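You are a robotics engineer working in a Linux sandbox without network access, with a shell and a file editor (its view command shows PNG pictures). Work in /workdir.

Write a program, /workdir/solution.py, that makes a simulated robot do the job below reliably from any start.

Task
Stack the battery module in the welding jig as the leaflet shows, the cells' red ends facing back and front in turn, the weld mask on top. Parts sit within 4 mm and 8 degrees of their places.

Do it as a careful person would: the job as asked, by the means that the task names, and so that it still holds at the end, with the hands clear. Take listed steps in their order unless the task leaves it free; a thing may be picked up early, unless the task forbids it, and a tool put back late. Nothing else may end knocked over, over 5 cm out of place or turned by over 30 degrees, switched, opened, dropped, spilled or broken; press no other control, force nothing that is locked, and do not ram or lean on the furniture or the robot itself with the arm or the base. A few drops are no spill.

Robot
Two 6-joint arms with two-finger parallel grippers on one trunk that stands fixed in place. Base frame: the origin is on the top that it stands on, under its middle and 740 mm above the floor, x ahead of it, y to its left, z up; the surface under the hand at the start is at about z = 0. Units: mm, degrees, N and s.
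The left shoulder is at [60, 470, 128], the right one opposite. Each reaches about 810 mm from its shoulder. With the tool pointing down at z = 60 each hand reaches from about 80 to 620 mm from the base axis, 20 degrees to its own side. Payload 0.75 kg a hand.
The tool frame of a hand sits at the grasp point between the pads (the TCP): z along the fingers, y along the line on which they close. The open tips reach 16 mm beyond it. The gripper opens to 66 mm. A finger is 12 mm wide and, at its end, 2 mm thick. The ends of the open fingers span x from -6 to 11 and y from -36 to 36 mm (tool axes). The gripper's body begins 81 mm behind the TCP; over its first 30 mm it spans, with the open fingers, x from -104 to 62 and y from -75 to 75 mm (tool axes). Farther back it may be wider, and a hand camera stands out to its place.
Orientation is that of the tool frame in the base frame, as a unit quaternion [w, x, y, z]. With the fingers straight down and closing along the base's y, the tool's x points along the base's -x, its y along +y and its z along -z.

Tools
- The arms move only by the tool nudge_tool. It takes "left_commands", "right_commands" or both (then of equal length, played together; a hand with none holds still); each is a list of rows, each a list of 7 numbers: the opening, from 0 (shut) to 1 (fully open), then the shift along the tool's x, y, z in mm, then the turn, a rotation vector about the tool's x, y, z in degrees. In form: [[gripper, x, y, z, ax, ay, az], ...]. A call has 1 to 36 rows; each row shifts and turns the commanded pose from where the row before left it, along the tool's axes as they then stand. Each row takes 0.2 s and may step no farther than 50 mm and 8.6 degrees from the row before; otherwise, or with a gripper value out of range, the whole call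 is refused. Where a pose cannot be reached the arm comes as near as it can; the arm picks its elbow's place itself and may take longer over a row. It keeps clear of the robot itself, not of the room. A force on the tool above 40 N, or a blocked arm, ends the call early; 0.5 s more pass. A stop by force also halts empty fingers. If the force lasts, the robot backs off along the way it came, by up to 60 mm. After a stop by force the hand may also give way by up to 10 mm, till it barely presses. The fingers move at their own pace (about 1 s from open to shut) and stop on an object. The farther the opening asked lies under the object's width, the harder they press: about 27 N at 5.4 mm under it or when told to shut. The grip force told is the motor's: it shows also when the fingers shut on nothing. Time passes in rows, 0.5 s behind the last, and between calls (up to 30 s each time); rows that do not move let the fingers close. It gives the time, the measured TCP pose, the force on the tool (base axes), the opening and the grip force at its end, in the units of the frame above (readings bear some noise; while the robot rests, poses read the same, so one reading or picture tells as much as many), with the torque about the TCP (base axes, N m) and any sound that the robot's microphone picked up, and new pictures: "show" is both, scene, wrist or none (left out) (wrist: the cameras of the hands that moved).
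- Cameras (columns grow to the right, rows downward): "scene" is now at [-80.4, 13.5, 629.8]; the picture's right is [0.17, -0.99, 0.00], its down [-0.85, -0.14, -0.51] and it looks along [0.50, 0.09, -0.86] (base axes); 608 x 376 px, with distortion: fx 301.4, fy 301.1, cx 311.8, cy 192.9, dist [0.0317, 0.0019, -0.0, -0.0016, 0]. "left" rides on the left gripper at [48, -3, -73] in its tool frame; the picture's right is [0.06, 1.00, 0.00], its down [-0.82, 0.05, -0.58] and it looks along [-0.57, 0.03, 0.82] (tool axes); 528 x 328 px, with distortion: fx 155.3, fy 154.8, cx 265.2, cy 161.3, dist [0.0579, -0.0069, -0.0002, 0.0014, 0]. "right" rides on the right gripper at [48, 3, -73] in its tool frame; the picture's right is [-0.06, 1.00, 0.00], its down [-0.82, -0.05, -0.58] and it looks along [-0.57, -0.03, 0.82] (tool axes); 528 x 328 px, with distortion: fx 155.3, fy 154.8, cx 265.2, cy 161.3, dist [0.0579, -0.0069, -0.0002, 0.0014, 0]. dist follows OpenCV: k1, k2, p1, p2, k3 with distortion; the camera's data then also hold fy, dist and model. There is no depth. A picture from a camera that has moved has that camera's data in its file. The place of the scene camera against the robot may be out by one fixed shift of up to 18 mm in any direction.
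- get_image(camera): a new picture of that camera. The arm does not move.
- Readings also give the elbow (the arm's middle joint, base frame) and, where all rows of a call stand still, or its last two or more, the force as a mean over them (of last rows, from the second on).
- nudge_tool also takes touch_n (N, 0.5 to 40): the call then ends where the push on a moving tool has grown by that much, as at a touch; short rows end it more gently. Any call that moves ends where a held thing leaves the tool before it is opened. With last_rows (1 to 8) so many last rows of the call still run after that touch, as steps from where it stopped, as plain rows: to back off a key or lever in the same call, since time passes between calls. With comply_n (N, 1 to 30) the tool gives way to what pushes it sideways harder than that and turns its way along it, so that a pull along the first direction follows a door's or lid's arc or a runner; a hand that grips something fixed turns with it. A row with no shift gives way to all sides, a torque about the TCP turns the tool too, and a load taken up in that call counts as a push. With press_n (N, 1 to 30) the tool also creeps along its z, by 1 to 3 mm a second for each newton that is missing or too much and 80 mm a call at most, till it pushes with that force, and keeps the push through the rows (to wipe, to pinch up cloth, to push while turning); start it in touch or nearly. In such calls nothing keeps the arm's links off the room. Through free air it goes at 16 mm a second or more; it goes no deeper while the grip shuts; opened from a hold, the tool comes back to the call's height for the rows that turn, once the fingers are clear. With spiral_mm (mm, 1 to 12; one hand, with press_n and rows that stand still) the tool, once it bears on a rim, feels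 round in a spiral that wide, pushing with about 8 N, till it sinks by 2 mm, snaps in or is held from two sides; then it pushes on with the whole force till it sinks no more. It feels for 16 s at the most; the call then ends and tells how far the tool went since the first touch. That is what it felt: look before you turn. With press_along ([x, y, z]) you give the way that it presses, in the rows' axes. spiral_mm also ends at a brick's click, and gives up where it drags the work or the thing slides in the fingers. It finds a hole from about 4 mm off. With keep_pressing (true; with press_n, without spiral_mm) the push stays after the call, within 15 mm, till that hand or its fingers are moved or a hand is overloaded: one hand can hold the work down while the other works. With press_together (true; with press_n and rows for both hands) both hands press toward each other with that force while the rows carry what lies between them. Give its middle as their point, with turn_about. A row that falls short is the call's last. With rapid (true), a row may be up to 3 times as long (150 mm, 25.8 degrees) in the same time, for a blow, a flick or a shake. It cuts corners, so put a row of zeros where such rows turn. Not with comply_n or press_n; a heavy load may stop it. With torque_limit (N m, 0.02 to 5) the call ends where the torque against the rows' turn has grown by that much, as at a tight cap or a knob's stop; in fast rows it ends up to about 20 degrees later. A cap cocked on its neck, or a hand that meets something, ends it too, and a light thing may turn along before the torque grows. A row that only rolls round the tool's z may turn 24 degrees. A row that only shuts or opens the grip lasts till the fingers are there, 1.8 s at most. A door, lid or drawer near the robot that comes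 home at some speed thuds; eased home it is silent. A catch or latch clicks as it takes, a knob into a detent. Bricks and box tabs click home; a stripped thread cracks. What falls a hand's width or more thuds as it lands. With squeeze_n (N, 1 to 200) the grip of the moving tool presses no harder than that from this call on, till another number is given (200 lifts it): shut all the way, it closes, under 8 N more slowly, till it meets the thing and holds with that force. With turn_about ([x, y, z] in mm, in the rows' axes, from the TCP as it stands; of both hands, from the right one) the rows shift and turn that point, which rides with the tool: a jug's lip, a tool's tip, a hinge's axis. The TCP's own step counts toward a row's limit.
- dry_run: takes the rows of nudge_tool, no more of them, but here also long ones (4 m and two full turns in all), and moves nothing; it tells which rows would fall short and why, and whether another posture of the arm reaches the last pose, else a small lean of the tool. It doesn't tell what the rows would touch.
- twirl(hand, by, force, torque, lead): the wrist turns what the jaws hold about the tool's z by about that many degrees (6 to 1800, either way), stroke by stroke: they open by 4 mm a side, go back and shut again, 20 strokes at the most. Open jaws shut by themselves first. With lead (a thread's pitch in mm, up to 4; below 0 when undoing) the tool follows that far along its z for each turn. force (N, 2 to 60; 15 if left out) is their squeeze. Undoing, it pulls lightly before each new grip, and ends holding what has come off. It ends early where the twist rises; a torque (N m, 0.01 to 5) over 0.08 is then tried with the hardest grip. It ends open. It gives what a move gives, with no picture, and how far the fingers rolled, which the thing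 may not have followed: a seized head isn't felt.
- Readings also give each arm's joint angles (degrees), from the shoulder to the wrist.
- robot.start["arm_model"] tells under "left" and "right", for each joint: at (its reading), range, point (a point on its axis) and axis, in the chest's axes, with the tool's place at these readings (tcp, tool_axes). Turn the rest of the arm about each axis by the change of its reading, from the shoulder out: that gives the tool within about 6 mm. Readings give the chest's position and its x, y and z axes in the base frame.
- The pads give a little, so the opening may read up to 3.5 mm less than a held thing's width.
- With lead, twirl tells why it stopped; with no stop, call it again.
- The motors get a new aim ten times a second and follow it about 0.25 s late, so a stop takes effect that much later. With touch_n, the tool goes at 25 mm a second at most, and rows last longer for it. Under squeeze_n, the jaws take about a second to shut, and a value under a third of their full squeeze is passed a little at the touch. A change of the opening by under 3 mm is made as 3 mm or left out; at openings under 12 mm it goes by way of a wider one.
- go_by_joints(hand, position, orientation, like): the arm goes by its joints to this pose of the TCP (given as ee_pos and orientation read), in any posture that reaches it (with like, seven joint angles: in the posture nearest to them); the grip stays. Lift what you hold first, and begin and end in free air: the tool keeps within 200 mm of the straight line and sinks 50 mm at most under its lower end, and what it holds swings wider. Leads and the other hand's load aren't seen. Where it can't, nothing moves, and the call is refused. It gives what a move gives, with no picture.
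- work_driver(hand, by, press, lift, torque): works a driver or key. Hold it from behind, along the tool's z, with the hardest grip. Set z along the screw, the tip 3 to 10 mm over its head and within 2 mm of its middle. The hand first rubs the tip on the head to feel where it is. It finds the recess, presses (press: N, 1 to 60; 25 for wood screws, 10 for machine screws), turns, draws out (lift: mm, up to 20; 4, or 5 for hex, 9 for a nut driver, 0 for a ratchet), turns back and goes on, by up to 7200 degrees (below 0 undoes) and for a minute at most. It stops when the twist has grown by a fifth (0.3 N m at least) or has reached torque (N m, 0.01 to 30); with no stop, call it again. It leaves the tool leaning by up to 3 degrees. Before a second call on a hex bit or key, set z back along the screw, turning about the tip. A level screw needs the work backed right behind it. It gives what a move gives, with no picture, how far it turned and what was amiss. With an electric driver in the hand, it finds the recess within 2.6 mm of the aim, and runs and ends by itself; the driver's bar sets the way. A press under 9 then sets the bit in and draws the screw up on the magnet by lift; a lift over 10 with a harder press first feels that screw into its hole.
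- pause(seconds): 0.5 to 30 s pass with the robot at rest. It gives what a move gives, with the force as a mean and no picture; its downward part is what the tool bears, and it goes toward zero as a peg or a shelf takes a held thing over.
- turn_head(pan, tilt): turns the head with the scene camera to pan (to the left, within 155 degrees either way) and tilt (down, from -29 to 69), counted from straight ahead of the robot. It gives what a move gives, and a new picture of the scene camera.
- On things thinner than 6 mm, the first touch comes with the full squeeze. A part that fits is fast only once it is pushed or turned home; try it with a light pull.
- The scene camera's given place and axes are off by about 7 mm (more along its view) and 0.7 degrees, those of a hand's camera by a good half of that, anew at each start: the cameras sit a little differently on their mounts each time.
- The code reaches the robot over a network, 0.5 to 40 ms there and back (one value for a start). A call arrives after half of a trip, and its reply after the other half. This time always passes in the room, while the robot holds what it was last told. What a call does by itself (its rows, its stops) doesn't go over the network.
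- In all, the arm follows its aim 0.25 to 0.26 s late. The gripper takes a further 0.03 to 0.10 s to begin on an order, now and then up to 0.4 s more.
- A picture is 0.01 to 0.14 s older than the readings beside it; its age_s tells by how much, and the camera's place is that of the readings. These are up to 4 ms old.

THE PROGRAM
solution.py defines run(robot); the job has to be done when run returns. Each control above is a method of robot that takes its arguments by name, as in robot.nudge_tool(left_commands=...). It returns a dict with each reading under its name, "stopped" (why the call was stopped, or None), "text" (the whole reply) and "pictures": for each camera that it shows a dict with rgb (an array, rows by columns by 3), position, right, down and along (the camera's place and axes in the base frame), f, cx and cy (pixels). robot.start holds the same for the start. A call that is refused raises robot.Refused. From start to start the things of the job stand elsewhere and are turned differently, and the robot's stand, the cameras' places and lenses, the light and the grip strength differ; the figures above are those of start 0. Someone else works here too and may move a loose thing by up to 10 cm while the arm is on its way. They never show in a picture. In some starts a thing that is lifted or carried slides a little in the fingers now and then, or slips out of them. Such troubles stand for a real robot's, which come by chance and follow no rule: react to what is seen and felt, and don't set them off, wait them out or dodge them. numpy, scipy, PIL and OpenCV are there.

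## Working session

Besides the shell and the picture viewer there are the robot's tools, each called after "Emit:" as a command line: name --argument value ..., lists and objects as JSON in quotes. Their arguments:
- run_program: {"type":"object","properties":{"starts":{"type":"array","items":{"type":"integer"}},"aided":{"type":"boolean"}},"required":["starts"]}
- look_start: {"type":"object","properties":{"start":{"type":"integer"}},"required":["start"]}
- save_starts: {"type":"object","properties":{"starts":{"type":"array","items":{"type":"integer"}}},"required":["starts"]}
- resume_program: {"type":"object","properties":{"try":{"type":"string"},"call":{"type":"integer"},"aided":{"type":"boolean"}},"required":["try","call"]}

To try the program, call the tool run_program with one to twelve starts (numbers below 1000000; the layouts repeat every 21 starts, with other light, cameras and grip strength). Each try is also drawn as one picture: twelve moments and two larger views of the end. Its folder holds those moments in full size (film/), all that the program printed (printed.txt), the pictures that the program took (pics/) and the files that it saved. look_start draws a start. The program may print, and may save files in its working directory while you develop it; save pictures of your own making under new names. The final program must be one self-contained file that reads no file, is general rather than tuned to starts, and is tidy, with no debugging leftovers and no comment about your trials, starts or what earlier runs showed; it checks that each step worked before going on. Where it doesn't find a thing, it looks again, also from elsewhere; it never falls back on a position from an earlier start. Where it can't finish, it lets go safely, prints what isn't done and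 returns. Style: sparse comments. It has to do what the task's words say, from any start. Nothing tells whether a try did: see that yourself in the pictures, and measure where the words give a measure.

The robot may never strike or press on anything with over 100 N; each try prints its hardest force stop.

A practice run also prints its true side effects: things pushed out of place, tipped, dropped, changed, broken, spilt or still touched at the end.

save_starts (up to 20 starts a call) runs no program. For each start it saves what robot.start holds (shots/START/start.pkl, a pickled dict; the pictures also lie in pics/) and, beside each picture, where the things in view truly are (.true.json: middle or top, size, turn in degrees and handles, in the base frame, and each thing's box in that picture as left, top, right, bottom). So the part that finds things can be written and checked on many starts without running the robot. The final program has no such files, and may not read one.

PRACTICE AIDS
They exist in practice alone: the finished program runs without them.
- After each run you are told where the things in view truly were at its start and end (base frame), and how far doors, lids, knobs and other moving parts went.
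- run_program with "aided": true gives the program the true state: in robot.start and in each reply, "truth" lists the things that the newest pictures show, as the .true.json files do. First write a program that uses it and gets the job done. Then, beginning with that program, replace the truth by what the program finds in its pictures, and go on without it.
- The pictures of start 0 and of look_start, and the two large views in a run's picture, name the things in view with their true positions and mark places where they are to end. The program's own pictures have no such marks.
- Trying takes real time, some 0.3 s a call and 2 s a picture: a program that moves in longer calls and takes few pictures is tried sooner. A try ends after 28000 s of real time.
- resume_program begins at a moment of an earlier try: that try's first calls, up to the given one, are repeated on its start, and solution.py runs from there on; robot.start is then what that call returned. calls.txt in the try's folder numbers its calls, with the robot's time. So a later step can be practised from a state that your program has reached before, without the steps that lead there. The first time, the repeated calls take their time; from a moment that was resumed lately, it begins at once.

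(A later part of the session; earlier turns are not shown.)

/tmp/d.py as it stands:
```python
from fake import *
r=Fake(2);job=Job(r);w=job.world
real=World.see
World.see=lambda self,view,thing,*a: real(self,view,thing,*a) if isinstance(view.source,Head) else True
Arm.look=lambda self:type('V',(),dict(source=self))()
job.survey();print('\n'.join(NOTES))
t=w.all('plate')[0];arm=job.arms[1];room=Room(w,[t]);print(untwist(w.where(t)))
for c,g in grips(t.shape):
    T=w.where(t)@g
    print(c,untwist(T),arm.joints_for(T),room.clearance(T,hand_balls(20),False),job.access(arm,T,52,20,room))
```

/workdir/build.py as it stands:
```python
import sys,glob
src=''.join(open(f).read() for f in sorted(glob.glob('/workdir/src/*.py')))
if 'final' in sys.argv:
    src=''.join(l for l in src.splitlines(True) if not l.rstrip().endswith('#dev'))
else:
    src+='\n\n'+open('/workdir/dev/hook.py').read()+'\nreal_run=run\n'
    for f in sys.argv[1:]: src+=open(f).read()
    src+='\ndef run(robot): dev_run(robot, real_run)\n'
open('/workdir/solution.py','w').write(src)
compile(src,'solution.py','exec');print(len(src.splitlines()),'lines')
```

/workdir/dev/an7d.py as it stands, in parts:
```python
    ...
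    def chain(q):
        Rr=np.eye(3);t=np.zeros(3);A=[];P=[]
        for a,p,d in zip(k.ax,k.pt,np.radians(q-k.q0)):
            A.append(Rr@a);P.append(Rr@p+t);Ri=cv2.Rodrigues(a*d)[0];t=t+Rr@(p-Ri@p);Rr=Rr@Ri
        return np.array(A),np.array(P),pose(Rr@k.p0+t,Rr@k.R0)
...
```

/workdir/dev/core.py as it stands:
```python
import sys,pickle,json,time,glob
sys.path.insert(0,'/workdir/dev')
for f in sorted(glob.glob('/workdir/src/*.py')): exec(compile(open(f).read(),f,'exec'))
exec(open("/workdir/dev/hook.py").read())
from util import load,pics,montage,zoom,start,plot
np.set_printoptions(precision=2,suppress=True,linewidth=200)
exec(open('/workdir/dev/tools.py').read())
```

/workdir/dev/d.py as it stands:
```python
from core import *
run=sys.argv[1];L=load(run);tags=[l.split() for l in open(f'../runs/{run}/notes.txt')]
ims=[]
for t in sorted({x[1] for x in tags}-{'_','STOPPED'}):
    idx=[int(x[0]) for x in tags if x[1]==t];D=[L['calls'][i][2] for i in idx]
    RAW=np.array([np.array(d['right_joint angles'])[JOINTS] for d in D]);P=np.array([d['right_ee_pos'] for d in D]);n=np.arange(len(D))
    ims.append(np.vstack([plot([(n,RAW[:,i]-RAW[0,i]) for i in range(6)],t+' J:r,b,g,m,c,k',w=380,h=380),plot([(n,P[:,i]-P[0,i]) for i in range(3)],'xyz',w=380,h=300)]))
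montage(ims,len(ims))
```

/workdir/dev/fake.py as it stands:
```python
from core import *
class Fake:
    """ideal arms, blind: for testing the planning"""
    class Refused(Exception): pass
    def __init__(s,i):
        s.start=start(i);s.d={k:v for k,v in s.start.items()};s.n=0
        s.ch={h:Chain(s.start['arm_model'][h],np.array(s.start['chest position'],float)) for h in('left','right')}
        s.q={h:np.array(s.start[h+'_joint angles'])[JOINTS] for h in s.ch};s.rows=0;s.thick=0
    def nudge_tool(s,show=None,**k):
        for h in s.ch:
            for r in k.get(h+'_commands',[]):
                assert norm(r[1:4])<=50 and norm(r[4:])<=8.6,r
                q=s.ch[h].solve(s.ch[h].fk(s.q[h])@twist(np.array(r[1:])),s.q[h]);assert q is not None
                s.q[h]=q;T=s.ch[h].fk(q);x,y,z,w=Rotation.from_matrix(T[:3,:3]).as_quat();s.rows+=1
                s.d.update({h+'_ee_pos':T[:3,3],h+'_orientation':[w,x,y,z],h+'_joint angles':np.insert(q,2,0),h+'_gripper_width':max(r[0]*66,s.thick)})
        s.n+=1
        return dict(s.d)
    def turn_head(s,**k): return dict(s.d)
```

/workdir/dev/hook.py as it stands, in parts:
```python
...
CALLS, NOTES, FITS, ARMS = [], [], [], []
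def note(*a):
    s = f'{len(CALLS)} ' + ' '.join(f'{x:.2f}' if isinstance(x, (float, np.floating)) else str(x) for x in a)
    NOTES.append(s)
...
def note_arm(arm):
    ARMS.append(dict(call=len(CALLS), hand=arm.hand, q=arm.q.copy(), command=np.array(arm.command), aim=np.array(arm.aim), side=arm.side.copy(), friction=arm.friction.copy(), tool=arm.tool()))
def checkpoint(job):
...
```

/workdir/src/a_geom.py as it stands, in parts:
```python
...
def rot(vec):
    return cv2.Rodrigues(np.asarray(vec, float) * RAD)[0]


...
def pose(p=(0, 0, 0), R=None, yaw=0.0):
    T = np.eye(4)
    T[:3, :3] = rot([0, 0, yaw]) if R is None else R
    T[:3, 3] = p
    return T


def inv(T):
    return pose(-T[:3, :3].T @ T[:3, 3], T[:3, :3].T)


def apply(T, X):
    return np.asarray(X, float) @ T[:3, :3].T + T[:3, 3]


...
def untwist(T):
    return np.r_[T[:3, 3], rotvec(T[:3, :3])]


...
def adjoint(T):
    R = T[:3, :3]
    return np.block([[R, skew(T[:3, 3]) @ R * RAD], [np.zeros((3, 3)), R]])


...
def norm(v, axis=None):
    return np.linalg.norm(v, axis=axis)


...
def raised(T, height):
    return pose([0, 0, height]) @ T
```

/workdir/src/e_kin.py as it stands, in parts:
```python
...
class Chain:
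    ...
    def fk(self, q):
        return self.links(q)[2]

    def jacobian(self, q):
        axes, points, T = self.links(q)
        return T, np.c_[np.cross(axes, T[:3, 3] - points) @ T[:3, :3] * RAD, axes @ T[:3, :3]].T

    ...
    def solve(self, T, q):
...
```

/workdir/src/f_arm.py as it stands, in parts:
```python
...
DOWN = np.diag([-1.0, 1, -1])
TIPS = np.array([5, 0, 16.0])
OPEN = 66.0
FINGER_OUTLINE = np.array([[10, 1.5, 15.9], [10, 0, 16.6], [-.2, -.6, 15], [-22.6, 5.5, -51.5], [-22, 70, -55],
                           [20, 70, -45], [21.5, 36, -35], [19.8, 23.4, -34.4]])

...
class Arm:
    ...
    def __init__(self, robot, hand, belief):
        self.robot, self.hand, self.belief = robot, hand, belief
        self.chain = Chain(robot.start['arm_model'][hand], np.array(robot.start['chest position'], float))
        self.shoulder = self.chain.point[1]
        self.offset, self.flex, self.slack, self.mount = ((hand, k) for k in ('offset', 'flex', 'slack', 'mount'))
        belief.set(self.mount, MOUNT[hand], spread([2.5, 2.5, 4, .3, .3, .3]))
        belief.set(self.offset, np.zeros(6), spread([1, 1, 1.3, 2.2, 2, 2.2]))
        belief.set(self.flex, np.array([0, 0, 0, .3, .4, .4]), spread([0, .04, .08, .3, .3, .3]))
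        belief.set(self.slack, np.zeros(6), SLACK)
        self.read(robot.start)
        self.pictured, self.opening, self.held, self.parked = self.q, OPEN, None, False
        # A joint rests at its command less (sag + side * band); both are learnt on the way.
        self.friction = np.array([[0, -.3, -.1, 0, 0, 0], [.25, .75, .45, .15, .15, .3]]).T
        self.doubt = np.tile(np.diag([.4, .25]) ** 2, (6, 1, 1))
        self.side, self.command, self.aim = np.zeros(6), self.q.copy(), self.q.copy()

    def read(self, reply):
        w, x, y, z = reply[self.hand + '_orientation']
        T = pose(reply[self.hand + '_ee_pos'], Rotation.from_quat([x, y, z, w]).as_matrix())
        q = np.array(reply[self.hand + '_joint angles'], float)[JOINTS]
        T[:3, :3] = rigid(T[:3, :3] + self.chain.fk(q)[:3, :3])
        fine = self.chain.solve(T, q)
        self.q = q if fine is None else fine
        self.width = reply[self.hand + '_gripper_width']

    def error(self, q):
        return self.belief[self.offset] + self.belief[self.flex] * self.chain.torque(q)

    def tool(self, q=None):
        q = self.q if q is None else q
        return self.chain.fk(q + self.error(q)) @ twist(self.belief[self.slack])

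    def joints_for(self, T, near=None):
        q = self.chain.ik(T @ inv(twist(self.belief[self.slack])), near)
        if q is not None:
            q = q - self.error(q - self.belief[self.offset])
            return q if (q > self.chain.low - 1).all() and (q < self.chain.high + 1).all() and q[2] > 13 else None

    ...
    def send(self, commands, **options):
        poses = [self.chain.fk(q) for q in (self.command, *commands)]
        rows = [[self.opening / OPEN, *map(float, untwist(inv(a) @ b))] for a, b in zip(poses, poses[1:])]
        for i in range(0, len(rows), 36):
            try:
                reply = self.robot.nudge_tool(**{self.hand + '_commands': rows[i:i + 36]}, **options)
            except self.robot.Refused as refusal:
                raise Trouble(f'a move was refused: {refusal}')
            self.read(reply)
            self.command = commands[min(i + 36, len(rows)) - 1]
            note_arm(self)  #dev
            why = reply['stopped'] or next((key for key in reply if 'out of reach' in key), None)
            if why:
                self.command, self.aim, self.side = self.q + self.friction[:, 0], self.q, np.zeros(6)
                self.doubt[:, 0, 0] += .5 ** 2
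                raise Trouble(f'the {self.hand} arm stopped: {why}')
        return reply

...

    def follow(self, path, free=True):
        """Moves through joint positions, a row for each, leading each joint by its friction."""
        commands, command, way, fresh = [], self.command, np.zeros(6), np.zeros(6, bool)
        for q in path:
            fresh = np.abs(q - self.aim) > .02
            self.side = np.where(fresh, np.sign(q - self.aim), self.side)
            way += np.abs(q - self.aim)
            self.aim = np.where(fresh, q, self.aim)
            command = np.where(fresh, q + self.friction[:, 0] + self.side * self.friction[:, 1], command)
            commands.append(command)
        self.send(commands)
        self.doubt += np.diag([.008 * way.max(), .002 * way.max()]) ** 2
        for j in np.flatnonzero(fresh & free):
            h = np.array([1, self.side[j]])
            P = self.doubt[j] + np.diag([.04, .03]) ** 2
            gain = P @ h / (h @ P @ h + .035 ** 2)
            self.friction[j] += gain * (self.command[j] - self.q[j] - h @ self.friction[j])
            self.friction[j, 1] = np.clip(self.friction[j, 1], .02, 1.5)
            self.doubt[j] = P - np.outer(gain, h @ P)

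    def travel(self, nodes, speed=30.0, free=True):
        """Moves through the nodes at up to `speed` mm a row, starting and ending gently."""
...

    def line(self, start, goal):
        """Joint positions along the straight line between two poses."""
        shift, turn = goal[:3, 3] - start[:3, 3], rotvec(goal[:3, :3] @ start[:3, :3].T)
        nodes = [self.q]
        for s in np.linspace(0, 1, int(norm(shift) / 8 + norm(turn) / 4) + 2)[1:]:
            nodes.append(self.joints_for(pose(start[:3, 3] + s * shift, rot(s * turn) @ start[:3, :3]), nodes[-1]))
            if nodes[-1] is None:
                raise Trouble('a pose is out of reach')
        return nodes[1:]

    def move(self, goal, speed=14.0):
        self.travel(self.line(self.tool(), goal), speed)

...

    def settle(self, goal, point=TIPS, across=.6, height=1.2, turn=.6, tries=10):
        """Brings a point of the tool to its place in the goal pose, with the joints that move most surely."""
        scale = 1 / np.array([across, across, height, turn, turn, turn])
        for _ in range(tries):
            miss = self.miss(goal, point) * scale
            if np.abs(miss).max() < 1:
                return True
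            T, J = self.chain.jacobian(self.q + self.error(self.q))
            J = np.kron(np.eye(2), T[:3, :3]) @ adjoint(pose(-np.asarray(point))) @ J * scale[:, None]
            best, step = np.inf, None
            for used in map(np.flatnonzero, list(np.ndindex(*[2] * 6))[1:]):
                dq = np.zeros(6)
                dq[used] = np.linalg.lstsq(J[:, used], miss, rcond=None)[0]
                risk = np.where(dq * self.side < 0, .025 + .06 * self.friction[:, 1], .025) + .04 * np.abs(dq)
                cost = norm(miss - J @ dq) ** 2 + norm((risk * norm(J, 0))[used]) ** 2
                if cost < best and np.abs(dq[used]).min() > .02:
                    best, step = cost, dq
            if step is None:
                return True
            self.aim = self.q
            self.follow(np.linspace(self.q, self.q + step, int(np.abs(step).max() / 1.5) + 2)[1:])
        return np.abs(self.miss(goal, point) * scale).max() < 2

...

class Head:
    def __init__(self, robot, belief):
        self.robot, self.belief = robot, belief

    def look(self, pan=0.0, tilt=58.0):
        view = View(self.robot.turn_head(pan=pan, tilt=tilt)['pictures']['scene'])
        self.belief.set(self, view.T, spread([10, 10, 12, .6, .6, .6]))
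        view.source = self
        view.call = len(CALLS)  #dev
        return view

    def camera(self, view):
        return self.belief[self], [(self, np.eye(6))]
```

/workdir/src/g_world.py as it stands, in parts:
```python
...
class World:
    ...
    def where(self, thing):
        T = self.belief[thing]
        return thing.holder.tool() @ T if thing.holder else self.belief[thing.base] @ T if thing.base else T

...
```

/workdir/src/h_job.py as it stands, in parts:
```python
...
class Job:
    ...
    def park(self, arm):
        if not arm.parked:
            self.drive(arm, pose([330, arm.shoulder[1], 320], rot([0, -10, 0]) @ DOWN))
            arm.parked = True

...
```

View /workdir/pics/a.png

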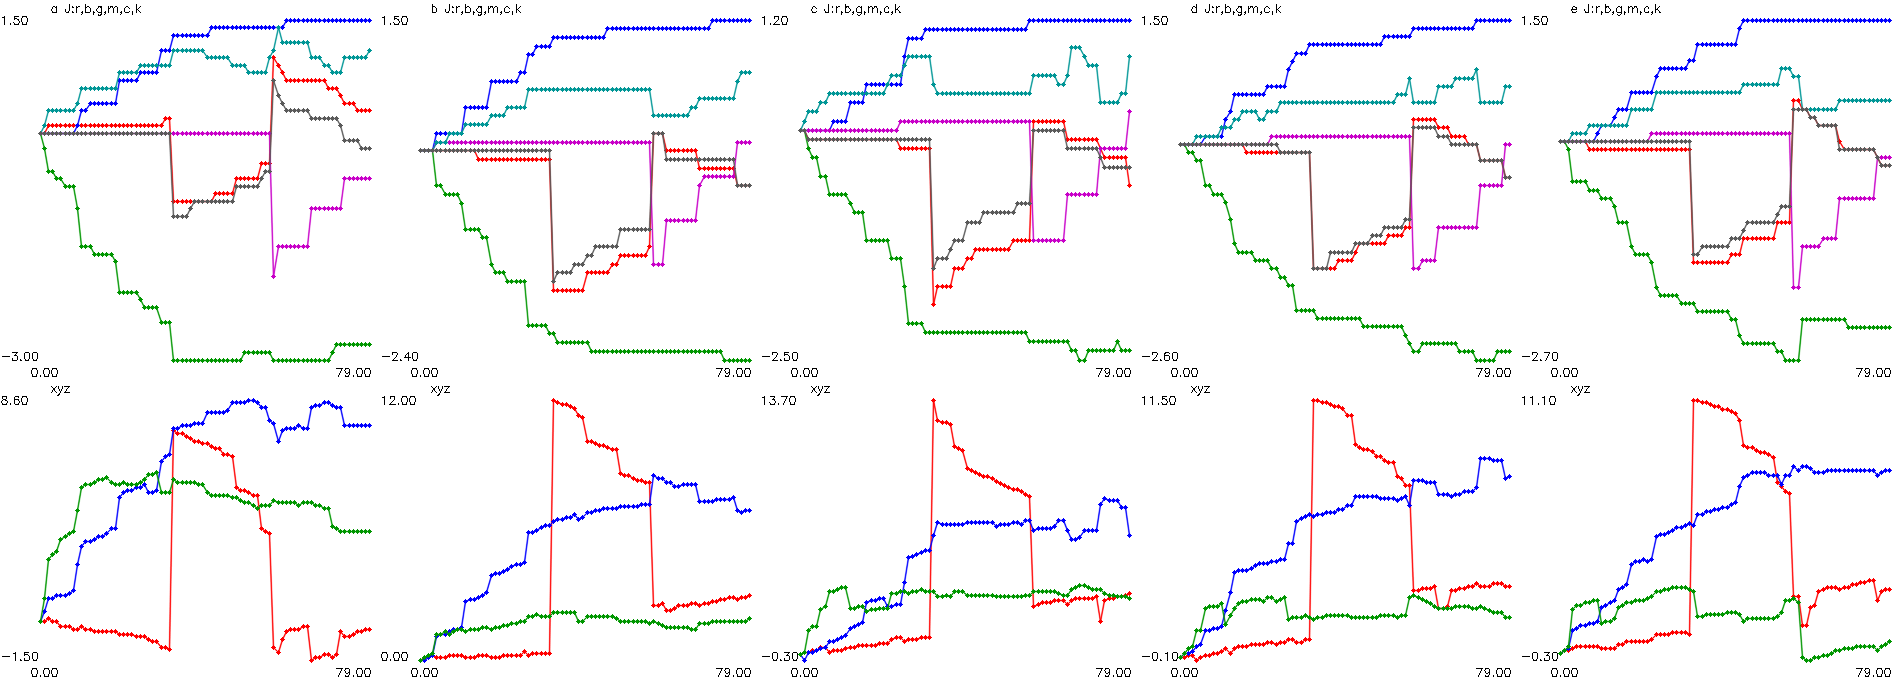

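```bash
cd /workdir; cat > dev/x_fric.py <<'EOF'
def real_run(robot):
    job = Job(robot); L, R = job.arms
    for a in job.arms: job.park(a)
    q0 = R.joints_for(pose([60, -10, 235], DOWN)); print(q0)
    R.travel([q0 + [-2, -3, 0, 0, 0, 0], q0])
    def rows(tag, *r, **k):
        note(tag); robot.nudge_tool(right_commands=[[1, *map(float, x)] for x in r], **k)
    e = np.eye(6); z = 0 * e[0]
    for n in range(30): rows('a', -14 * e[1], z, z, 14.25 * e[1])
    for n in range(30): rows('b', -14 * e[1] - 2.7 * e[2] * (1 if n < 15 else -1), z, z, 14 * e[1])
    for n in range(24): rows('c', -14 * e[0], z, z, 14.25 * e[0])
    for n in range(24): rows('d', -3 * e[4], z, z, 3.0625 * e[4])
    for n in range(30): rows('e', -14 * e[1], z, z, 3.75 * e[1], 3.5 * e[1], 3.5 * e[1], 3.5 * e[1])
EOF
python build.py dev/x_fric.py
```

```text
1444 lines
```

Emit:
run_program --starts '[9]' --aided true

```text
start 9: the program ran to its end; ended at 218 s after 141 calls; force stops 0; side effects: none; picture: runs/012_start9/film.png
truly, at the start (base frame, mm): small battery cell middle [225.0, 396.0, 65.0], turned -88.0 degrees; small battery cell middle [227.0, 334.0, 65.0], turned -88.0 degrees; small battery cell middle [229.0, 272.0, 65.0], turned -88.0 degrees; small battery cell middle [329.0, 399.0, 65.0], turned -88.0 degrees; small battery cell middle [331.0, 337.0, 65.0], turned -88.0 degrees; small battery cell middle [333.0, 275.0, 65.0], turned -88.0 degrees; insulating plate middle [308.0, -212.0, 57.0], turned -90.0 degrees; insulating plate middle [308.0, -248.0, 57.0], turned -90.0 degrees; insulating plate middle [308.0, -284.0, 57.0], turned -90.0 degrees; insulating plate middle [309.0, -320.0, 57.0], turned -90.0 degrees; insulating plate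 middle [309.0, -356.0, 57.0], turned -90.0 degrees; link carrier middle [275.0, -476.0, 7.0], turned -12.0 degrees; cell link middle [265.0, 60.0, 8.0], turned 44.0 degrees; cell link middle [426.0, -323.0, 8.0], turned -147.0 degrees; cell link middle [212.0, -189.0, 8.0], turned 103.0 degrees; cell link middle [51.0, -201.0, 8.0], turned 102.0 degrees
truly, at the end (base frame, mm): small battery cell middle [225.0, 396.0, 65.0], turned -88.0 degrees; small battery cell middle [227.0, 334.0, 65.0], turned -88.0 degrees; small battery cell middle [229.0, 272.0, 65.0], turned -88.0 degrees; small battery cell middle [329.0, 399.0, 65.0], turned -88.0 degrees; small battery cell middle [331.0, 337.0, 65.0], turned -88.0 degrees; small battery cell middle [333.0, 275.0, 65.0], turned -88.0 degrees; insulating plate middle [308.0, -212.0, 57.0], turned -90.0 degrees; insulating plate middle [309.0, -356.0, 57.0], turned -90.0 degrees; link carrier middle [275.0, -476.0, 7.0], turned -12.0 degrees; cell link middle [265.0, 60.0, 8.0], turned 44.0 degrees; cell link middle [426.0, -323.0, 8.0], turned -147.0 degrees; cell link middle [51.0, -201.0, 8.0], turned 102.0 degrees; cell link middle [313.0, -100.0, 8.0], turned 131.0 degrees; black end lug middle [316.0, 189.0, 8.0], turned 131.0 degrees; red end lug middle [146.0, -291.0, 8.0], turned 0.0 degrees; weld mask middle [16.0, 308.0, 21.0], turned 170.0 degrees
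[90.  21.2 59.5  0.  99.3 90. ]
calls 141 wall 118 cpu 0
```

```bash
cd /workdir/dev; python d.py 012_start9
```

```text
(no output)
```

View /workdir/pics/a.png

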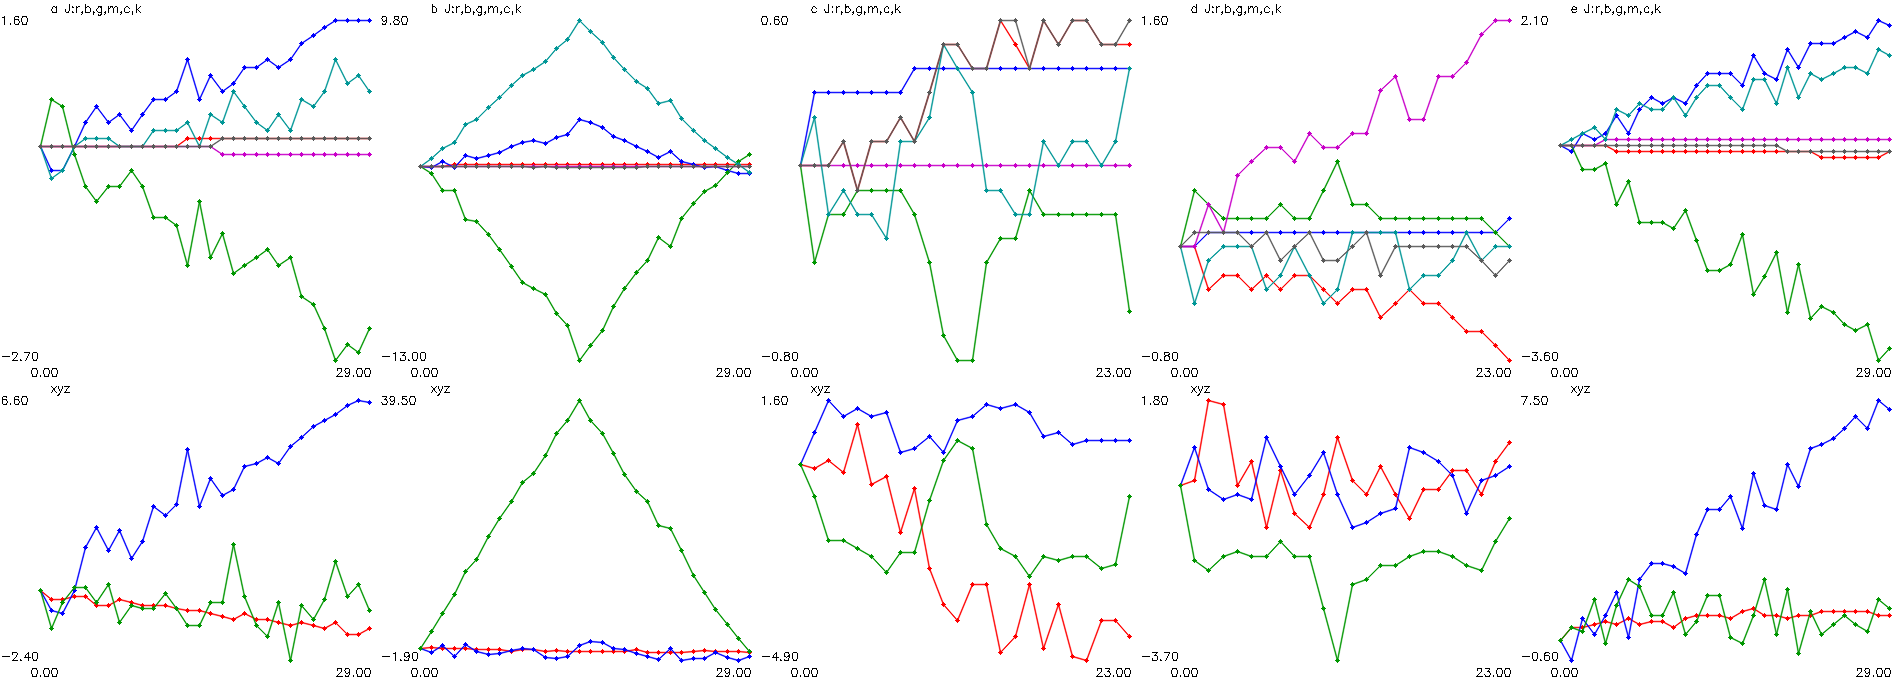

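```bash
cd /workdir; python - <<'EOF'
import re
p='src/f_arm.py';s=open(p).read()
a=s.index("        # A joint rests at its command less");b=s.index("    def read(self, reply)")
s=s[:a]+'''        # A sliding joint trails its command by its band of friction, on the side it came from.
        self.band, self.side, self.command = BAND.copy(), np.zeros(6), self.q

'''+s[b:]
s=s.replace("OPEN = 66.0\n","OPEN = 66.0\nBAND = np.array([.27, .75, .2, .1, .08, .28])\n")
s=s.replace('''                self.command, self.aim, self.side = self.q + self.friction[:, 0], self.q, np.zeros(6)
                self.doubt[:, 0, 0] += .5 ** 2
''','''                self.command, self.side = self.q, np.zeros(6)
''')
a=s.index("    def follow(self");b=s.index("    def line(self")
s=s[:a]+'''    def aim(self):
        return self.command - self.side * self.band

    def follow(self, path):
        """Moves through joint positions, a row for each, leading each joint by its friction."""
        commands, last = [], self.aim()
        for q in path:
            moved = np.abs(q - last) > .04
            self.side, last = np.where(moved, np.sign(q - last), self.side), np.where(moved, q, last)
            commands.append(q + self.side * self.band)
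        self.send(commands)

    def travel(self, nodes, speed=30.0, free=True):
        """Moves through the nodes at up to `speed` mm a row, starting and ending gently."""
        if free:
            self.command = self.q + self.side * self.band
        fine = [self.aim()]
        for q in nodes:
            fine += list(np.linspace(fine[-1], q, int(np.abs(q - fine[-1]).max() / 2) + 2)[1:])
        fine, poses = np.array(fine), [self.chain.fk(q) for q in fine]
        steps = np.array([untwist(inv(a) @ b) for a, b in zip(poses, poses[1:])])
        rows = np.r_[0, np.cumsum(np.maximum(norm(steps[:, :3], 1) / speed, norm(steps[:, 3:], 1) / (.2 * speed)) + 1e-9)]
        pace = np.ones(1)
        while pace.sum() < rows[-1]:
            k = np.arange(len(pace) + 1)
            pace = np.minimum(1, np.minimum(.3 + .35 * k, .15 + .3 * k[::-1]))
        at = np.cumsum(pace) / pace.sum() * rows[-1]
        self.follow(np.array([np.interp(at, rows, column) for column in fine.T]).T)

'''+s[b:]
a=s.index("    def settle(self");b=s.index("class Head:")
s=s[:a]+'''    def effect(self, point):
        """How the joints shift a point of the tool and turn it, in the base's axes."""
        T, J = self.chain.jacobian(self.q + self.error(self.q))
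        return np.kron(np.eye(2), T[:3, :3]) @ adjoint(pose(-np.asarray(point))) @ J

    def settle(self, goal, point=TIPS, across=.6, height=1.2, turn=.7, tries=8):
        """Brings a point of the tool to its place in the goal pose, always coming down on it with the shoulder."""
        limit = np.array([across, across, height, turn, turn, turn])
        self.command = self.q + self.side * self.band
        for attempt in range(tries):
            miss, J = self.miss(goal, point) / limit, self.effect(point) / limit[:, None]
            note('    try', attempt, miss * limit)  #dev
            if np.abs(miss).max() < 1:
                return True
            best = np.inf
            for used in ([1, 2, 4], [0, 1, 2, 4], [1, 2, 4, 5], [0, 1, 2, 4, 5], [0, 1, 2, 3, 4, 5], [0], [5], [0, 5], [0, 3, 5]):
                dq = np.zeros(6)
                dq[used] = np.linalg.lstsq(J[:, used], miss, rcond=None)[0]
                cost = (np.maximum(np.abs(miss - J @ dq) - .5, 0) ** 2).sum() + .03 * len(used) + .1 * (3 in used)
                if cost < best:
                    best, step = cost, dq * (.7 if attempt else 1)
            before, side, aim = self.q, self.side, self.aim() + step
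            hop = np.array([0, .55, 0, 0, 0, 0]) if step[1] and step[1] < .4 else 0
            self.follow([aim - hop] * 2 + [aim - hop / 2, aim] if np.any(hop) else np.linspace(self.aim(), aim, 3)[1:])
            self.band += .15 * (step - self.q + before) * self.side * (self.side * side < 0) * [1, 1, 0, 0, 0, 1]
            band = np.clip(self.band, .5 * BAND, 1.5 * BAND)
            self.band = band
        return np.abs(self.miss(goal, point) / limit).max() < 1

    def plunge(self, depth, point):
        """A short, quick move straight down, with no joint turning back."""
        J = self.effect(point)
        step = np.linalg.solve(J, [0, 0, -depth, 0, 0, 0])
        least = .035 * depth
        if step[1] < least:
            step[:] = 0
            step[1] = least
            step[[2, 4]] = np.linalg.lstsq(J[:3, [2, 4]], [0, 0, -depth] - least * J[:3, 1], rcond=None)[0]
        self.follow([self.aim() + step])

    def push(self, depth, stride, slack=5.0):
        """Goes straight down without correcting sideways, till it is there or held back. Gives how far it went."""
        start = here = self.tool()
        self.command, done = self.q + self.side * self.band, 0.0
        while done < depth - 1e-6:
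            done = min(depth, done + stride)
            goal = raised(start, -done)
            self.travel(self.line(here, goal), 5.0, free=False)
            here, went = goal, start[2, 3] - self.tool()[2, 3]
            if done - went > slack:
                break
        return went

    def relax(self):
        """Takes the command back to where the arm is, so that it presses on nothing."""
        self.side = np.zeros(6)
        self.send(np.linspace(self.command, self.q, 4)[1:])


'''+s[b:]
open(p,'w').write(s)
p='dev/hook.py';s=open(p).read()
s=s.replace("aim=np.array(arm.aim), side=arm.side.copy(), friction=arm.friction.copy()","side=arm.side.copy(), band=arm.band.copy()")
open(p,'w').write(s)
EOF
cat > dev/x_set.py <<'EOF'
def real_run(robot):
    job = Job(robot); rng = np.random.default_rng(1)
    for a in job.arms: job.park(a)
    point = np.array([5, 0, 96.])
    for arm in job.arms:
        e = np.sign(arm.shoulder[1])
        for k in range(14):
            T = pose([rng.uniform(150, 260), e * rng.uniform(10, 160), 225], rot([0, 0, rng.choice([0, -90 * e, 90 * e])]) @ DOWN)
            if arm.joints_for(raised(T, 15)) is None: continue
            arm.parked = False
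            arm.travel([arm.joints_for(raised(T, 15))]); arm.move(raised(T, 2), 8)
            n = len(CALLS); ok = arm.settle(T, point, across=.45, height=1.0, turn=.6, tries=12)
            a = apply(arm.tool(), point); arm.plunge(8, point)
            note('result', arm.hand, int(arm.q[2]), ok, len(CALLS) - n - 1, 'plunge', apply(arm.tool(), point) - a, (arm.band * 100).astype(int))
        job.park(arm)
EOF
python build.py dev/x_set.py
```

```text
1453 lines
```

Emit:
run_program --starts '[9,2]' --aided true

```text
start 9: the program ran to its end; ended at 483 s after 313 calls; force stops 0; side effects: none; picture: runs/013_start9/film.png
truly, at the start (base frame, mm): small battery cell middle [225.0, 396.0, 65.0], turned -88.0 degrees; small battery cell middle [227.0, 334.0, 65.0], turned -88.0 degrees; small battery cell middle [229.0, 272.0, 65.0], turned -88.0 degrees; small battery cell middle [329.0, 399.0, 65.0], turned -88.0 degrees; small battery cell middle [331.0, 337.0, 65.0], turned -88.0 degrees; small battery cell middle [333.0, 275.0, 65.0], turned -88.0 degrees; insulating plate middle [308.0, -212.0, 57.0], turned -90.0 degrees; insulating plate middle [308.0, -248.0, 57.0], turned -90.0 degrees; insulating plate middle [308.0, -284.0, 57.0], turned -90.0 degrees; insulating plate middle [309.0, -320.0, 57.0], turned -90.0 degrees; insulating plate middle [309.0, -356.0, 57.0], turned -90.0 degrees; link carrier middle [275.0, -476.0, 7.0], turned -12.0 degrees; cell link middle [265.0, 60.0, 8.0], turned 44.0 degrees; cell link middle [426.0, -323.0, 8.0], turned -147.0 degrees; cell link middle [212.0, -189.0, 8.0], turned 103.0 degrees; cell link middle [51.0, -201.0, 8.0], turned 102.0 degrees
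truly, at the end (base frame, mm): small battery cell middle [225.0, 396.0, 65.0], turned -88.0 degrees; small battery cell middle [227.0, 334.0, 65.0], turned -88.0 degrees; small battery cell middle [229.0, 272.0, 65.0], turned -88.0 degrees; small battery cell middle [329.0, 399.0, 65.0], turned -88.0 degrees; small battery cell middle [331.0, 337.0, 65.0], turned -88.0 degrees; small battery cell middle [333.0, 275.0, 65.0], turned -88.0 degrees; insulating plate middle [308.0, -212.0, 57.0], turned -90.0 degrees; insulating plate middle [308.0, -248.0, 57.0], turned -90.0 degrees; insulating plate middle [308.0, -284.0, 57.0], turned -90.0 degrees; insulating plate middle [309.0, -320.0, 57.0], turned -90.0 degrees; insulating plate middle [309.0, -356.0, 57.0], turned -90.0 degrees; link carrier middle [275.0, -476.0, 7.0], turned -12.0 degrees; cell link middle [265.0, 60.0, 8.0], turned 44.0 degrees; cell link middle [426.0, -323.0, 8.0], turned -147.0 degrees; cell link middle [212.0, -189.0, 8.0], turned 103.0 degrees; cell link middle [51.0, -201.0, 8.0], turned 102.0 degrees
calls 313 wall 249 cpu 1

start 2: the program ran to its end; ended at 381 s after 238 calls; force stops 0; side effects: none; picture: runs/013_start2/film.png
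truly, at the start (base frame, mm): small battery cell middle [290.0, 306.0, 65.0], turned -87.0 degrees; small battery cell middle [293.0, 244.0, 65.0], turned -87.0 degrees; small battery cell middle [297.0, 182.0, 65.0], turned -87.0 degrees; small battery cell middle [394.0, 312.0, 65.0], turned -87.0 degrees; small battery cell middle [397.0, 250.0, 65.0], turned -87.0 degrees; small battery cell middle [401.0, 188.0, 65.0], turned -87.0 degrees; insulating plate middle [385.0, -238.0, 57.0], turned -93.0 degrees; insulating plate middle [384.0, -274.0, 57.0], turned -93.0 degrees; insulating plate middle [382.0, -310.0, 57.0], turned -93.0 degrees; insulating plate middle [380.0, -346.0, 57.0], turned -93.0 degrees; insulating plate middle [378.0, -382.0, 57.0], turned -93.0 degrees; link carrier middle [109.0, -287.0, 7.0], turned -37.0 degrees; cell link middle [65.0, 48.0, 8.0], turned 91.0 degrees; cell link middle [350.0, 19.0, 8.0], turned 35.0 degrees; cell link middle [55.0, -138.0, 8.0], turned -151.0 degrees; cell link middle [328.0, -57.0, 8.0], turned 162.0 degrees
truly, at the end (base frame, mm): small battery cell middle [290.0, 306.0, 65.0], turned -87.0 degrees; small battery cell middle [293.0, 244.0, 65.0], turned -87.0 degrees; small battery cell middle [297.0, 182.0, 65.0], turned -87.0 degrees; small battery cell middle [394.0, 312.0, 65.0], turned -87.0 degrees; small battery cell middle [397.0, 250.0, 65.0], turned -87.0 degrees; small battery cell middle [401.0, 188.0, 65.0], turned -87.0 degrees; insulating plate middle [385.0, -238.0, 57.0], turned -93.0 degrees; insulating plate middle [384.0, -274.0, 57.0], turned -93.0 degrees; insulating plate middle [382.0, -310.0, 57.0], turned -93.0 degrees; insulating plate middle [380.0, -346.0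, 57.0], turned -93.0 degrees; insulating plate middle [378.0, -382.0, 57.0], turned -93.0 degrees; link carrier middle [109.0, -287.0, 7.0], turned -37.0 degrees; cell link middle [65.0, 48.0, 8.0], turned 91.0 degrees; cell link middle [350.0, 19.0, 8.0], turned 35.0 degrees; cell link middle [55.0, -138.0, 8.0], turned -151.0 degrees; cell link middle [328.0, -57.0, 8.0], turned 162.0 degrees
calls 238 wall 194 cpu 1
```

```bash
cd /workdir; grep -h result runs/013_*/notes.txt | cut -d' ' -f3-; sed -n 1,45p runs/013_start9/notes.txt
```

```text
left 93 True 8 plunge [ 0.7 -1.7 -6.3] [23 71 20 10  8 21]
left 64 True 11 plunge [ 0.8 -1.  -7.7] [21 73 20 10  8 16]
left 91 True 2 plunge [-0.3  0.7 -8.3] [22 73 20 10  8 16]
left 54 False 12 plunge [-0.2  1.1 -7. ] [21 75 20 10  8 16]
left 76 True 10 plunge [ 0.1 -0.6 -7.5] [23 75 20 10  8 16]
left 66 True 6 plunge [ 0.5 -0.1 -6.9] [22 71 20 10  8 19]
left 62 True 6 plunge [ 0.6 -1.1 -7.8] [20 75 20 10  8 19]
left 71 True 0 plunge [-0.1  0.1 -7. ] [20 75 20 10  8 19]
left 65 True 6 plunge [ 0.5 -1.  -6.6] [20 71 20 10  8 19]
left 88 True 3 plunge [ 1.6 -2.9 -5.9] [21 69 20 10  8 19]
left 77 False 12 plunge [ 0.7 -1.5 -6.5] [20 70 20 10  8 19]
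left 97 True 1 plunge [ 0.3  0.1 -7.4] [20 70 20 10  8 19]
left 60 True 3 plunge [ 0.  -0.3 -9.1] [21 73 20 10  8 19]
left 79 True 7 plunge [ 0.6 -1.2 -6.9] [23 73 20 10  8 18]
right 48 True 5 plunge [ 0.7  0.9 -6.9] [22 77 20 10  8 28]
right 57 True 8 plunge [ 0.8  2.2 -5.7] [20 77 20 10  8 24]
right 89 True 1 plunge [-0.1 -0.4 -7.4] [19 77 20 10  8 24]
right 93 True 1 plunge [-0.3 -0.8 -7.3] [18 77 20 10  8 24]
right 78 True 4 plunge [ 0.1  0.6 -7.3] [21 74 20 10  8 23]
right 92 True 8 plunge [ 0.4  1.5 -5.7] [17 74 20 10  8 23]
right 86 True 10 plunge [-0.   0.5 -6.4] [15 70 20 10  8 23]
right 60 True 10 plunge [ 0.5 -0.2 -6.7] [17 70 20 10  8 23]
right 94 True 1 plunge [-0.4 -0.4 -8.2] [17 70 20 10  8 23]
right 72 True 4 plunge [ 0.2  2.  -5.3] [17 66 20 10  8 23]
right 58 True 1 plunge [-0.1  0.3 -7.5] [17 74 20 10  8 23]
right 88 True 1 plunge [ 0.2  0.7 -7.3] [17 74 20 10  8 23]
right 68 True 7 plunge [ 0.1  0.8 -7.4] [16 73 20 10  8 23]
right 90 True 2 plunge [ 0.   0.1 -7.2] [19 73 20 10  8 23]
left 94 False 12 plunge [-1.5  2.7 -9.7] [22 63 20 10  8 19]
left 64 False 12 plunge [ 0.5 -2.1 -5.2] [19 62 20 10  8 14]
left 90 False 12 plunge [ 1.3 -1.5 -5.7] [23 58 20 10  8 14]
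left 55 True 1 plunge [ 1.   0.2 -6.5] [23 60 20 10  8 14]
left 77 True 8 plunge [ 0.4 -0.9 -7.2] [22 60 20 10  8 14]
left 66 True 3 plunge [ 1.6 -1.3 -7.2] [20 68 20 10  8 14]
left 62 False 12 plunge [ 0.  -1.1 -6. ] [24 69 20 10  8 14]
left 71 False 12 plunge [ 0.  -1.2 -6.3] [24 68 20 10  8 14]
left 65 True 3 plunge [-0.6  0.8 -7.6] [23 69 20 10  8 14]
left 88 True 11 plunge [ 1.  -2.  -5.8] [24 66 20 10  8 17]
left 77 False 12 plunge [-0.4  0.5 -8. ] [22 66 20 10  8 17]
left 97 True 6 plunge [-0.1  0.6 -6.7] [22 66 20 10  8 17]
left 60 True 3 plunge [-0.8  2.  -7.5] [23 68 20 10  8 19]
left 79 True 8 plunge [ 0.2 -0.9 -6.6] [26 68 20 10  8 16]
right 49 True 7 plunge [ 0.  -0.7 -8.8] [24 77 20 10  8 25]
right 57 True 3 plunge [ 0.1  0.3 -8. ] [25 79 20 10  8 25]
right 89 True 12 plunge [-0.1  0.5 -6.1] [25 79 20 10  8 16]
right 92 True 4 plunge [ 1.2  1.  -5.7] [24 79 20 10  8 14]
right 79 True 6 plunge [-0.6 -0.6 -7.3] [23 72 20 10  8 14]
right 93 True 4 plunge [-0.1 -0.  -8.6] [23 72 20 10  8 14]
right 86 False 12 plunge [ 0.3  0.6 -6. ] [24 64 20 10  8 14]
right 61 False 12 plunge [-0.7 -1.9 -8.3] [24 70 20 10  8 14]
right 94 False 12 plunge [ 0.3  0.8 -7.6] [24 70 20 10  8 14]
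right 72 True 2 plunge [ 0.2  0.2 -8.3] [20 70 20 10  8 14]
right 56 True 5 plunge [ 0.3  0.9 -6.2] [21 74 20 10  8 14]
right 87 False 12 plunge [ 0.5  1.9 -6.8] [24 74 20 10  8 14]
right 68 False 12 plunge [ 0.1  1.4 -5.7] [23 76 20 10  8 14]
right 91 True 7 plunge [ 0.7  0.2 -6.7] [22 76 20 10  8 14]
4     try 0 [-0.8  1.1 -6.8  0.7  0.1  0.1]
5     try 1 [-0.   0.8  3.6 -0.5 -0.3  0.2]
6     try 2 [ 0.7  0.8  0.6  0.1 -0.1  0.3]
7     try 3 [ 1.7 -2.6 -0.  -0.1 -0.3  0.3]
8     try 4 [-1.8  0.3 -1.8  0.4 -0.  -0.1]
9     try 5 [-1.1 -0.8  1.2 -0.  -0.2  0.5]
10     try 6 [ 0.6 -0.9  1.2 -0.3 -0.4 -0.1]
11     try 7 [-0.1  2.1 -1.3  0.7 -0.  -0.1]
12     try 8 [-0.3 -1.4  0.4 -0.2 -0.3 -0.5]
13     try 9 [ 1.7  1.9  0.6  0.2 -0.2 -0.1]
14     try 10 [-0.7 -1.4  0.2  0.2 -0.   0.1]
15     try 11 [ 0.8 -2.2  1.5 -0.5 -0.5  0.2]
17 result left 94 False 12 plunge [-1.5  2.7 -9.7] [22 63 20 10  8 19]
19     try 0 [-1.8 -0.5 -3.9  0.1  0.2 -0.2]
20     try 1 [ 1.   0.9  0.6 -0.1  0.3  0.4]
21     try 2 [-0.4 -2.3 -0.5 -0.5  0.3  0.1]
22     try 3 [-2.   1.2 -0.2  0.1  0.5  0.3]
23     try 4 [ 1.3 -0.3  2.1 -0.5  0.2 -0.1]
24     try 5 [-0.8  0.3 -1.   0.1  0.4 -0.4]
25     try 6 [-0.3  0.6 -2.5  0.3  0.6 -0.4]
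26     try 7 [ 0.4  0.7  0.9 -0.2  0.3 -0.2]
27     try 8 [ 1.2 -1.6 -0.3 -0.2  0.3 -0.2]
28     try 9 [-0.3 -0.4  1.3 -0.1  0.3 -0.3]
29     try 10 [-1.6  1.7 -1.1 -0.   0.4 -0.4]
30     try 11 [ 0.8 -0.5 -0.4 -0.2  0.3 -0.3]
32 result left 64 False 12 plunge [ 0.5 -2.1 -5.2] [19 62 20 10  8 14]
34     try 0 [ 1.6  0.2 -3.7  0.5 -0.1  0.1]
35     try 1 [ 1.2 -0.2  2.9 -0.2 -0.4 -0.1]
36     try 2 [-0.7 -1.4  2.7 -0.3 -0.3 -0.4]
37     try 3 [ 0.3  0.5  1.1 -0.3 -0.3 -0.2]
38     try 4 [ 0.1  0.5 -3.1  0.8  0.  -0.3]
39     try 5 [ 0.6 -1.2  1.6 -0.4 -0.5 -0.3]
40     try 6 [-0.7  1.5 -0.4  0.3 -0.2 -0.4]
41     try 7 [-1.3  0.3 -0.   0.4 -0.2 -0.3]
42     try 8 [-1.5 -0.4 -0.4  0.2 -0.2 -0.3]
43     try 9 [ 0.5 -1.   1.1 -0.4 -0.5 -0.1]
44     try 10 [ 1.   1.8 -1.2  0.6 -0.1 -0.1]
45     try 11 [ 1.3 -0.2  0.1  0.1 -0.3 -0.2]
47 result left 90 False 12 plunge [ 1.3 -1.5 -5.7] [23 58 20 10  8 14]
49     try 0 [ 0.2  1.1 -2.1 -0.  -0.2  0.3]
50     try 1 [ 0.4 -0.4 -0.7  0.1 -0.3  0.4]
51 result left 55 True 1 plunge [ 1.   0.2 -6.5] [23 60 20 10  8 14]
53     try 0 [-0.1 -0.5 -3.   0.2  0.1 -0.1]
54     try 1 [ 0.8  0.6 -0.4  0.1 -0.2 -0.1]
55     try 2 [ 0.8  1.   1.5  0.1 -0.3 -0.1]
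```

```bash
cd /workdir && ls && wc -l src/*.py && ls dev runs && cat build.py
```

```text
build.py
dev
pics
runs
shots
solution.py
src
start0
   90 src/a_geom.py
   80 src/b_shape.py
  236 src/c_view.py
  171 src/d_models.py
  115 src/e_kin.py
  245 src/f_arm.py
  168 src/g_world.py
  277 src/h_job.py
 1382 total
dev:
an7.pkl
an7.py
an7b.py
an7c.py
an7d.py
ba0.py
ba1.py
core.py
d.py
ex_lib.py
ex_lib2.py
fake.py
g_fing.py
g_jig.py
g_parts.py
hook.py
jig.pkl
kin.py
mkviews.py
off.py
t_plan.py
t_sweep.py
tools.py
util.py
views.pkl
x_fric.py
x_set.py

runs:
002_start8
003_start0
004_start18
005_start0
006_start10
007_start10
007_start17
008_start2
008_start3
009_start2
009_start9
010_start9
011_start9
012_start9
013_start2
013_start9
import sys,glob
src=''.join(open(f).read() for f in sorted(glob.glob('/workdir/src/*.py')))
if 'final' in sys.argv:
    src=''.join(l for l in src.splitlines(True) if not l.rstrip().endswith('#dev'))
else:
    src+='\n\n'+open('/workdir/dev/hook.py').read()+'\nreal_run=run\n'
    for f in sys.argv[1:]: src+=open(f).read()
    src+='\ndef run(robot): dev_run(robot, real_run)\n'
open('/workdir/solution.py','w').write(src)
compile(src,'solution.py','exec');print(len(src.splitlines()),'lines')
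```

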